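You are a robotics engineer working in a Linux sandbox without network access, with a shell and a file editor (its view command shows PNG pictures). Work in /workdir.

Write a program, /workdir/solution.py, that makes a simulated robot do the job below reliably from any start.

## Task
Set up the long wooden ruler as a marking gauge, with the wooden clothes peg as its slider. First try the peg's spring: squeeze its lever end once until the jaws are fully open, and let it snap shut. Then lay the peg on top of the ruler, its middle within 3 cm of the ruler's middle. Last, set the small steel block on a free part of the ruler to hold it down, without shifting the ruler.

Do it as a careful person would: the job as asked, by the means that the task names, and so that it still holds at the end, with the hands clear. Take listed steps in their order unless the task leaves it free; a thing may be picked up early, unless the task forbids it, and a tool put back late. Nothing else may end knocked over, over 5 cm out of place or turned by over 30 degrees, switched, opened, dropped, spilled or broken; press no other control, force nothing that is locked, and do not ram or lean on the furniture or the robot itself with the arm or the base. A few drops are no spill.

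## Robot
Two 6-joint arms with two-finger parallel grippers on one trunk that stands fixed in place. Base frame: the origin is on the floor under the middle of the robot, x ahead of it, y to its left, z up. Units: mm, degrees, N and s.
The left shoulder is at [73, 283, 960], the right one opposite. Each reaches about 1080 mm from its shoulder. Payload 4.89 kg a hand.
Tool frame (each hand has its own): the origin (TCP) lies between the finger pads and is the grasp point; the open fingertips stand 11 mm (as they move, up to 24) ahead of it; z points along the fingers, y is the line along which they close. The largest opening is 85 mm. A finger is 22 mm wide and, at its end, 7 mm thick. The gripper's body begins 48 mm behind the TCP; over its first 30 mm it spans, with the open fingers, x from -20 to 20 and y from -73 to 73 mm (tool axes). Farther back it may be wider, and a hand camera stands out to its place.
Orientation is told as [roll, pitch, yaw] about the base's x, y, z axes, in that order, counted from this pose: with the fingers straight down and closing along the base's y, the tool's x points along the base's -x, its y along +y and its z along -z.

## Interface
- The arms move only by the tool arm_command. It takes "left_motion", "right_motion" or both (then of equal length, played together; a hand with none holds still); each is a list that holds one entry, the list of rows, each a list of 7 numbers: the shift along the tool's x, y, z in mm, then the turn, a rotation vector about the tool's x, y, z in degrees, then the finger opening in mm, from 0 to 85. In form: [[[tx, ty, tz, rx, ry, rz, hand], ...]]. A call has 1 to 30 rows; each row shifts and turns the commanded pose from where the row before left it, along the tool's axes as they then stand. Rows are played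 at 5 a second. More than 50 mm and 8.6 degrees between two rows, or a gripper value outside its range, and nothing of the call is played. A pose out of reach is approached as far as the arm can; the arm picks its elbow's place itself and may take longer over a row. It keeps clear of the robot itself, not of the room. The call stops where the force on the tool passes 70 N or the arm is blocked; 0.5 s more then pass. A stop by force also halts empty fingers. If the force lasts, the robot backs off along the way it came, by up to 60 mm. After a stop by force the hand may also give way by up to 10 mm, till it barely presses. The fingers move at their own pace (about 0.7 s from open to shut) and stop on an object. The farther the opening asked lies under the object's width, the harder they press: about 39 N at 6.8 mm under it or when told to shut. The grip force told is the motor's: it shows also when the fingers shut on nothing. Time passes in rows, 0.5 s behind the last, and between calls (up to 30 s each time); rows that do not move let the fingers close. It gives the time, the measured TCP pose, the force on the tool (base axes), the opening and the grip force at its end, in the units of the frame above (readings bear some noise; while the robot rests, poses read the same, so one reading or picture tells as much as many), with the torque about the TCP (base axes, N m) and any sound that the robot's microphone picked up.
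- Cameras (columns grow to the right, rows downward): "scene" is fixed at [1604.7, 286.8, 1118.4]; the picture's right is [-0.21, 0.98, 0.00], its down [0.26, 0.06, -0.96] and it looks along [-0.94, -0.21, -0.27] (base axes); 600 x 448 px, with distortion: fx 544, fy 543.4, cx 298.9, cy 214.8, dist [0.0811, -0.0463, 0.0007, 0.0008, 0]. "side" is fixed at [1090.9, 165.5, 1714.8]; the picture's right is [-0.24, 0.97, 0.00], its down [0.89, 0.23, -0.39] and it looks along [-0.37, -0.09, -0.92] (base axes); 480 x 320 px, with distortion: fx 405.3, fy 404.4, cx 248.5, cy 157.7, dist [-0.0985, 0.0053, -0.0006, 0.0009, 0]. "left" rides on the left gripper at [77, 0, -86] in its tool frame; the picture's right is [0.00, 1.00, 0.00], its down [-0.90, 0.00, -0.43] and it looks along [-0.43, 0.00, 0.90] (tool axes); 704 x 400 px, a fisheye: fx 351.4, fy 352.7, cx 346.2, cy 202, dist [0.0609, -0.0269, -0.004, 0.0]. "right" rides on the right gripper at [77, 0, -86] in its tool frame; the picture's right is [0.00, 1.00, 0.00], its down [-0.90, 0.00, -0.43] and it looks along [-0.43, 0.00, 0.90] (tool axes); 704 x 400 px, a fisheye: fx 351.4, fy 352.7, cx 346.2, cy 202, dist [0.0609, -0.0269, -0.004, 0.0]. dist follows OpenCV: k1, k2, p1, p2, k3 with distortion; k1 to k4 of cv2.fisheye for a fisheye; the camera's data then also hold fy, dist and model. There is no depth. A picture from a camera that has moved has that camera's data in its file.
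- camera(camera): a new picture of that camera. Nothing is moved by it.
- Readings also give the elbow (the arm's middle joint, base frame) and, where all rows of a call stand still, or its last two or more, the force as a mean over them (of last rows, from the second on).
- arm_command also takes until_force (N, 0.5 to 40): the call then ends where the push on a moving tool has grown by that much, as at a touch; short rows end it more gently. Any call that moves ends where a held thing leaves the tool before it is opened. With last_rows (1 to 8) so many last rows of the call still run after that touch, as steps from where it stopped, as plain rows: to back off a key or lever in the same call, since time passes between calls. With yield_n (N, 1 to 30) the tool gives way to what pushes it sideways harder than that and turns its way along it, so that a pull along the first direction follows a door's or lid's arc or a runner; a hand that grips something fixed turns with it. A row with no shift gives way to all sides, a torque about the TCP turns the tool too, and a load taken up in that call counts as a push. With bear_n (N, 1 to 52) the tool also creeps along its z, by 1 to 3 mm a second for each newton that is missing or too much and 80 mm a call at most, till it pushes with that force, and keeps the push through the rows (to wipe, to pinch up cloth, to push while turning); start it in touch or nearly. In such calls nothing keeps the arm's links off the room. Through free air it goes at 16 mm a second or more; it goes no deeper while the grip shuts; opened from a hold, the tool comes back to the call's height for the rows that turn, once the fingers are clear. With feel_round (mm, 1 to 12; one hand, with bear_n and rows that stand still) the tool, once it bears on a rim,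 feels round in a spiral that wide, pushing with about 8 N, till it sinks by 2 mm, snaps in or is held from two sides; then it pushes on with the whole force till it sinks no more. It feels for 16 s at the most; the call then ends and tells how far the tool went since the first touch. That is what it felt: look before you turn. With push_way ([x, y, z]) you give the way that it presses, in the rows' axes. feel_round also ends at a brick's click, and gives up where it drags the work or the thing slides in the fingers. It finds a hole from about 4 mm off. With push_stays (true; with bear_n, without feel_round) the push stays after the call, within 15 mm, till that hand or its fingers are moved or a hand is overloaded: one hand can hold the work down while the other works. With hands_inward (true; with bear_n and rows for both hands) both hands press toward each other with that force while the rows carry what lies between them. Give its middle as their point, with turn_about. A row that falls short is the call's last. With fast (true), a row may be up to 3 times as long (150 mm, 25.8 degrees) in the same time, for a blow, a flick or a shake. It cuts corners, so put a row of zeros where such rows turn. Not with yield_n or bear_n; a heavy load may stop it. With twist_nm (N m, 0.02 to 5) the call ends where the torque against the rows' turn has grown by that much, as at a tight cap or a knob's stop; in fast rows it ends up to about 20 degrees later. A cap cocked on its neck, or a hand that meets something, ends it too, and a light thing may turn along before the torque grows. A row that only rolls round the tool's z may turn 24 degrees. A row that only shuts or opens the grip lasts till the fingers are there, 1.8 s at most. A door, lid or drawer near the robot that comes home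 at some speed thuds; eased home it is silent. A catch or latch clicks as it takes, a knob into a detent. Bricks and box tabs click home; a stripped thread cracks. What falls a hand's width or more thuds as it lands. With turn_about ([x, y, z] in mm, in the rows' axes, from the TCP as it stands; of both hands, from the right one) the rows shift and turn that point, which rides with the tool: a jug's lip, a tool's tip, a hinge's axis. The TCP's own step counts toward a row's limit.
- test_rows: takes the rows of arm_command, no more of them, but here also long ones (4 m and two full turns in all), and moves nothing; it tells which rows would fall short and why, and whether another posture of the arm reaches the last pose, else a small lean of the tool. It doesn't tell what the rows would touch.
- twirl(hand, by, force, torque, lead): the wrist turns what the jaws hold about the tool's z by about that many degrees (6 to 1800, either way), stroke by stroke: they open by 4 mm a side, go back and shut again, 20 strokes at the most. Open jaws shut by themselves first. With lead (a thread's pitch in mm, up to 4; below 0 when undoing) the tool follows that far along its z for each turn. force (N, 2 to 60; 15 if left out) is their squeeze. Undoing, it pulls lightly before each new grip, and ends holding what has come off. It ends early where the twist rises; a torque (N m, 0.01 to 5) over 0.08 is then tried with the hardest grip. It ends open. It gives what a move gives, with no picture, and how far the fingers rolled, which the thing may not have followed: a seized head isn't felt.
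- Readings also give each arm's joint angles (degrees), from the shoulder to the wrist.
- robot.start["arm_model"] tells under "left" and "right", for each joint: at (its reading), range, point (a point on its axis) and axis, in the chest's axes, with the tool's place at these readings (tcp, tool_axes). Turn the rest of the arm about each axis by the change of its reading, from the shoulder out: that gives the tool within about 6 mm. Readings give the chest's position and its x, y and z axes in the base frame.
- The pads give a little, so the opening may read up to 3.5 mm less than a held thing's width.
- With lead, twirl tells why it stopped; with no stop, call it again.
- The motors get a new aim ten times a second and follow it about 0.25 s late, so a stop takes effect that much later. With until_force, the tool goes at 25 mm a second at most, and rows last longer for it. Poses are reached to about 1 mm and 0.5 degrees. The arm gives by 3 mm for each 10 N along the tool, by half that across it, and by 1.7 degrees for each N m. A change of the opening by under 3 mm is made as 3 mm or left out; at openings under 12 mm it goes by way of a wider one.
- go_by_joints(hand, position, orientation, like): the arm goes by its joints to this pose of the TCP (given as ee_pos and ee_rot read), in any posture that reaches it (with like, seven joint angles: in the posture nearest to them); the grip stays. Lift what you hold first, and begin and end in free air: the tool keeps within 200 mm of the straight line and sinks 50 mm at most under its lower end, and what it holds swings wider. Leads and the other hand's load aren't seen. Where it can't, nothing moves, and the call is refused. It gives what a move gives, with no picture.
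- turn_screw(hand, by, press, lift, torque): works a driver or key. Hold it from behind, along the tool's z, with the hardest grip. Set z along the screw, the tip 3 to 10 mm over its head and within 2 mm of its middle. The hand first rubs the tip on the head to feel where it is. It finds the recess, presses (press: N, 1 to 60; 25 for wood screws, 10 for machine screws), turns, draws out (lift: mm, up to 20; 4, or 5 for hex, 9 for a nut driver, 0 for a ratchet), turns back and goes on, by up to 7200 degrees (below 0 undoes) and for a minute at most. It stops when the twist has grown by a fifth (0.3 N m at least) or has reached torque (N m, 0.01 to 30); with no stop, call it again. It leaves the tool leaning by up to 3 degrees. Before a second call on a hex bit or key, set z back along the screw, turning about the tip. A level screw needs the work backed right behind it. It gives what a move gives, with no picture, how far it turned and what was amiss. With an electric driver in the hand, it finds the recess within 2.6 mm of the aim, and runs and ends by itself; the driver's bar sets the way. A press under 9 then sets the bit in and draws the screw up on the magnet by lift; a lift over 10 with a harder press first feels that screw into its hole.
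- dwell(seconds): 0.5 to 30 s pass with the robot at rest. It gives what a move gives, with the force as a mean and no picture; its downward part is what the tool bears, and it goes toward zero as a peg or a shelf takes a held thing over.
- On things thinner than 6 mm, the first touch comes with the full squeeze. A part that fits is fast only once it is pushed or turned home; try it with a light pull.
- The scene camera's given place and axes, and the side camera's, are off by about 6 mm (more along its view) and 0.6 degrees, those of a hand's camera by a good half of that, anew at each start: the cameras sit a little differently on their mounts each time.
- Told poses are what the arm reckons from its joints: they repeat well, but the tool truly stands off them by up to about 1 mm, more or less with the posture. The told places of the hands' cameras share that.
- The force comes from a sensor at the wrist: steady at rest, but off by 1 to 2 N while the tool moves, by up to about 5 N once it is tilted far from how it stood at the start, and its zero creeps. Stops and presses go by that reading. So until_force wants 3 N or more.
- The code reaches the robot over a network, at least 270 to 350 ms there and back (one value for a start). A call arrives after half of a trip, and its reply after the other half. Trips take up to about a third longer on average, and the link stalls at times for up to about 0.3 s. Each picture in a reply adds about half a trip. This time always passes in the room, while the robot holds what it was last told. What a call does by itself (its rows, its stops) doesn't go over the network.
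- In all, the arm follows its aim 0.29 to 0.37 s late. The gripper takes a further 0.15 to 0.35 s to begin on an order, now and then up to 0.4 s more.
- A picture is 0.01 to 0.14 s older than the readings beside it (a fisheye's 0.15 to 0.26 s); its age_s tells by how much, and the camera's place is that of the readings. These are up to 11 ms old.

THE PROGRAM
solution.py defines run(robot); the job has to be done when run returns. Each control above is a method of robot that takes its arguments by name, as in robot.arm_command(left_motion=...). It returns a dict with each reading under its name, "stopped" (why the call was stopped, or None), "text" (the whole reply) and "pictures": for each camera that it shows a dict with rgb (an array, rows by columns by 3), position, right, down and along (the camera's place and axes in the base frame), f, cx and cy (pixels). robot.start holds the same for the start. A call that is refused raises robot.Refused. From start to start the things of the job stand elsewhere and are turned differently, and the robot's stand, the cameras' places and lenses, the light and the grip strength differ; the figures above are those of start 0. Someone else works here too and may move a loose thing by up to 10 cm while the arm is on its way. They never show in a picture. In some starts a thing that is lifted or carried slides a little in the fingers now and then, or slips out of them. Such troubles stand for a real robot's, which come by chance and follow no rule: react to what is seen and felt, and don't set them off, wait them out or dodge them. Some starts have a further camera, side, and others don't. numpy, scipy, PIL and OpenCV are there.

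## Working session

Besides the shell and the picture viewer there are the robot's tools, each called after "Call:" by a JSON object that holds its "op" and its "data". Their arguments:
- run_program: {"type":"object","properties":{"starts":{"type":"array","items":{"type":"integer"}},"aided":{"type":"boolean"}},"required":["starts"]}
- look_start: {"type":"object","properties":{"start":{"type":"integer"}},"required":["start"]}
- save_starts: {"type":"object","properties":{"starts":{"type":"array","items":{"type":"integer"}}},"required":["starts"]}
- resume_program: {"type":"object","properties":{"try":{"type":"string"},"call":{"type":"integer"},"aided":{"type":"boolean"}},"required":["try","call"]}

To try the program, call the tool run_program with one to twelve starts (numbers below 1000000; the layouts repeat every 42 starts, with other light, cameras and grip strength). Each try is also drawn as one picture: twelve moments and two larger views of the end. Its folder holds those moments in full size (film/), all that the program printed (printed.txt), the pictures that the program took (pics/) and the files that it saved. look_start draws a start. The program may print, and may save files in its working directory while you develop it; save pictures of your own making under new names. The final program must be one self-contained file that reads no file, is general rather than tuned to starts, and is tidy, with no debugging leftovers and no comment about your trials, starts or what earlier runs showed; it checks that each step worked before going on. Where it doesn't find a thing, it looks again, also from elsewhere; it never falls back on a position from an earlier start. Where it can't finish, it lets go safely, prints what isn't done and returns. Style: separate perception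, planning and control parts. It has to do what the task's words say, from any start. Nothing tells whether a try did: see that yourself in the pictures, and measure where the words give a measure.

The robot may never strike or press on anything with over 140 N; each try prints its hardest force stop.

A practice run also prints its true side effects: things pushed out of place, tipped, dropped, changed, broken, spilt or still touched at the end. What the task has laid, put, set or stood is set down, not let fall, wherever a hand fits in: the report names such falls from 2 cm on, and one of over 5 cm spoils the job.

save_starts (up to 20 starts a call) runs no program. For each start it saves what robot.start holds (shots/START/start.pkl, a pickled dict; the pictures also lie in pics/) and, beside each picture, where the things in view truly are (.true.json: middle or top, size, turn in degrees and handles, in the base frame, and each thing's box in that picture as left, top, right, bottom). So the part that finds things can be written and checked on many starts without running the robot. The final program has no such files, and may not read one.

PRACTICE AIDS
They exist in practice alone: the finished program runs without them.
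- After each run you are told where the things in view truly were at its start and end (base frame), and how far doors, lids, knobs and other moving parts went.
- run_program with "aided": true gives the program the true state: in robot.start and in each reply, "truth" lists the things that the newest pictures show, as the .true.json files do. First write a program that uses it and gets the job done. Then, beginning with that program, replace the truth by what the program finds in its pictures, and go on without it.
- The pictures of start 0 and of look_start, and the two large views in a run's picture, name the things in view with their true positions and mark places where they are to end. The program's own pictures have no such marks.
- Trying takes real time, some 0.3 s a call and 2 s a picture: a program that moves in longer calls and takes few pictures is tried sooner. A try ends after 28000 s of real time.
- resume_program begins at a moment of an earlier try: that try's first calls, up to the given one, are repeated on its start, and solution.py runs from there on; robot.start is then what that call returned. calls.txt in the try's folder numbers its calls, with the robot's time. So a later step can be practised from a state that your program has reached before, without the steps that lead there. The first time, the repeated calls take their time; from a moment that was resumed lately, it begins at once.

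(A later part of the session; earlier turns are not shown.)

View /workdir/runs/033_start13159/film.png

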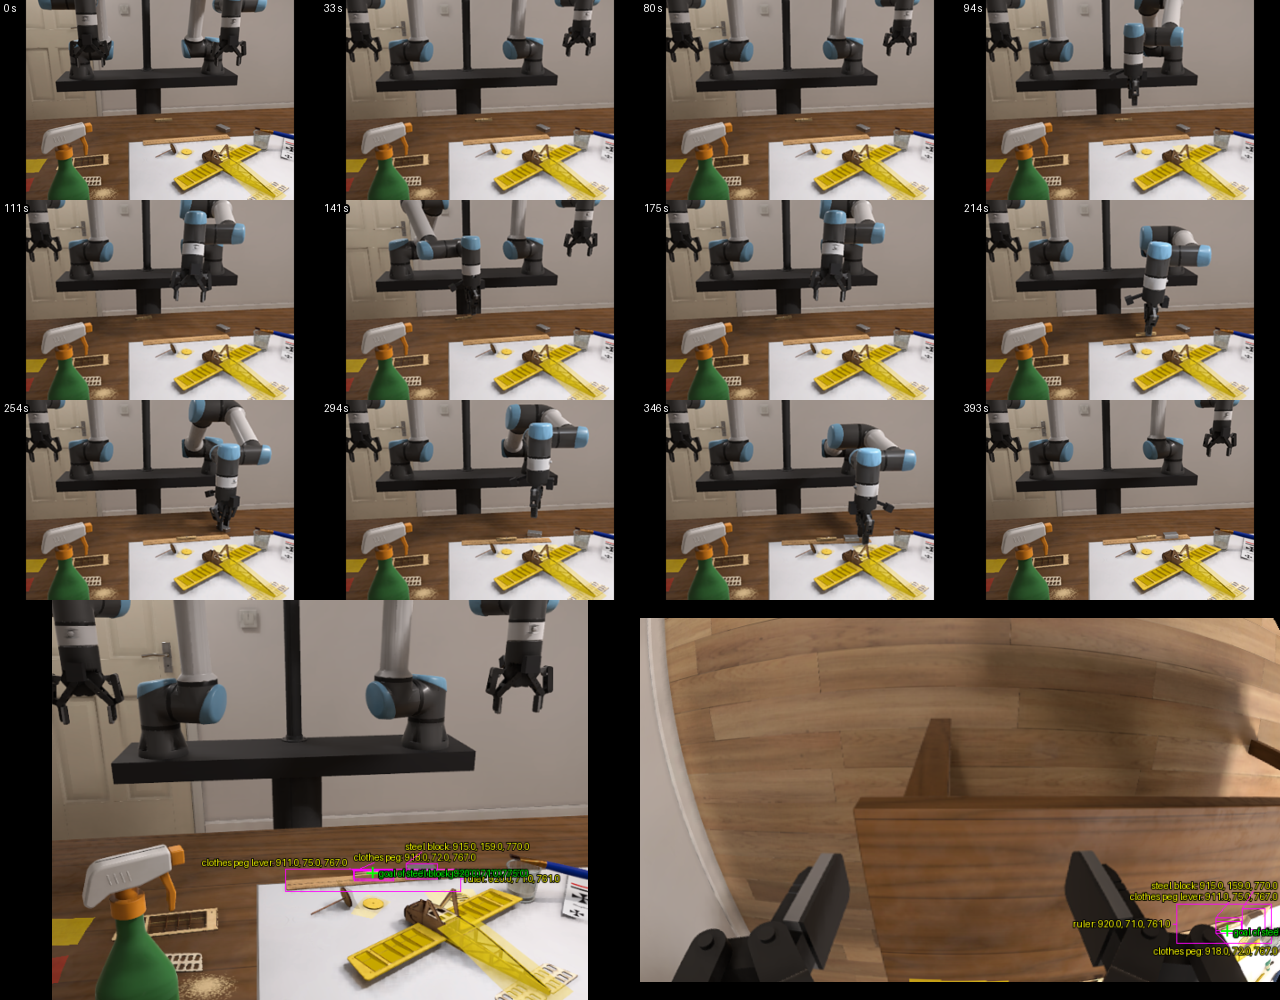

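View /workdir/runs/033_start12987/film.png

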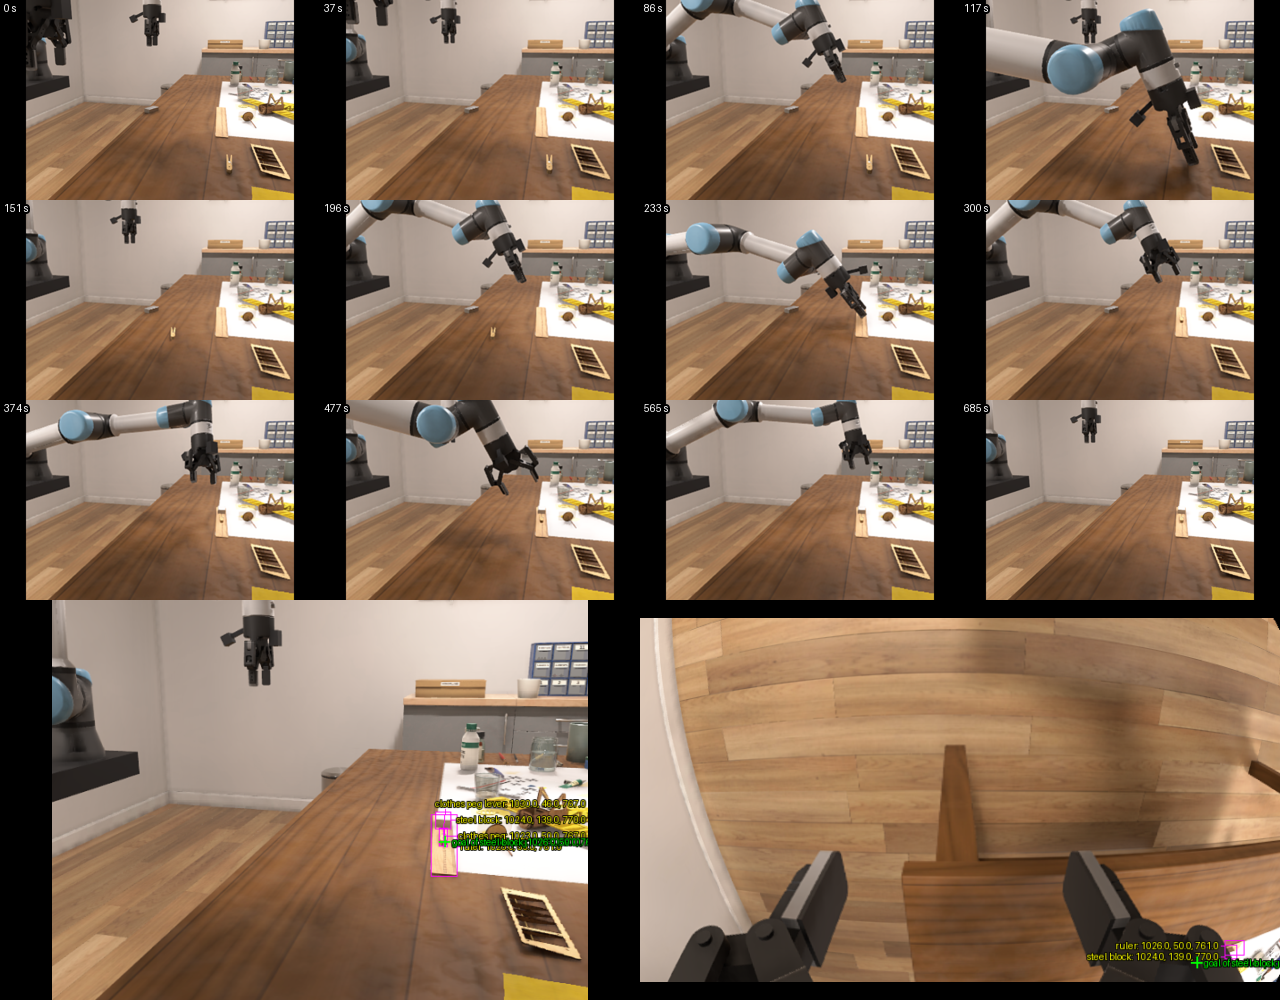

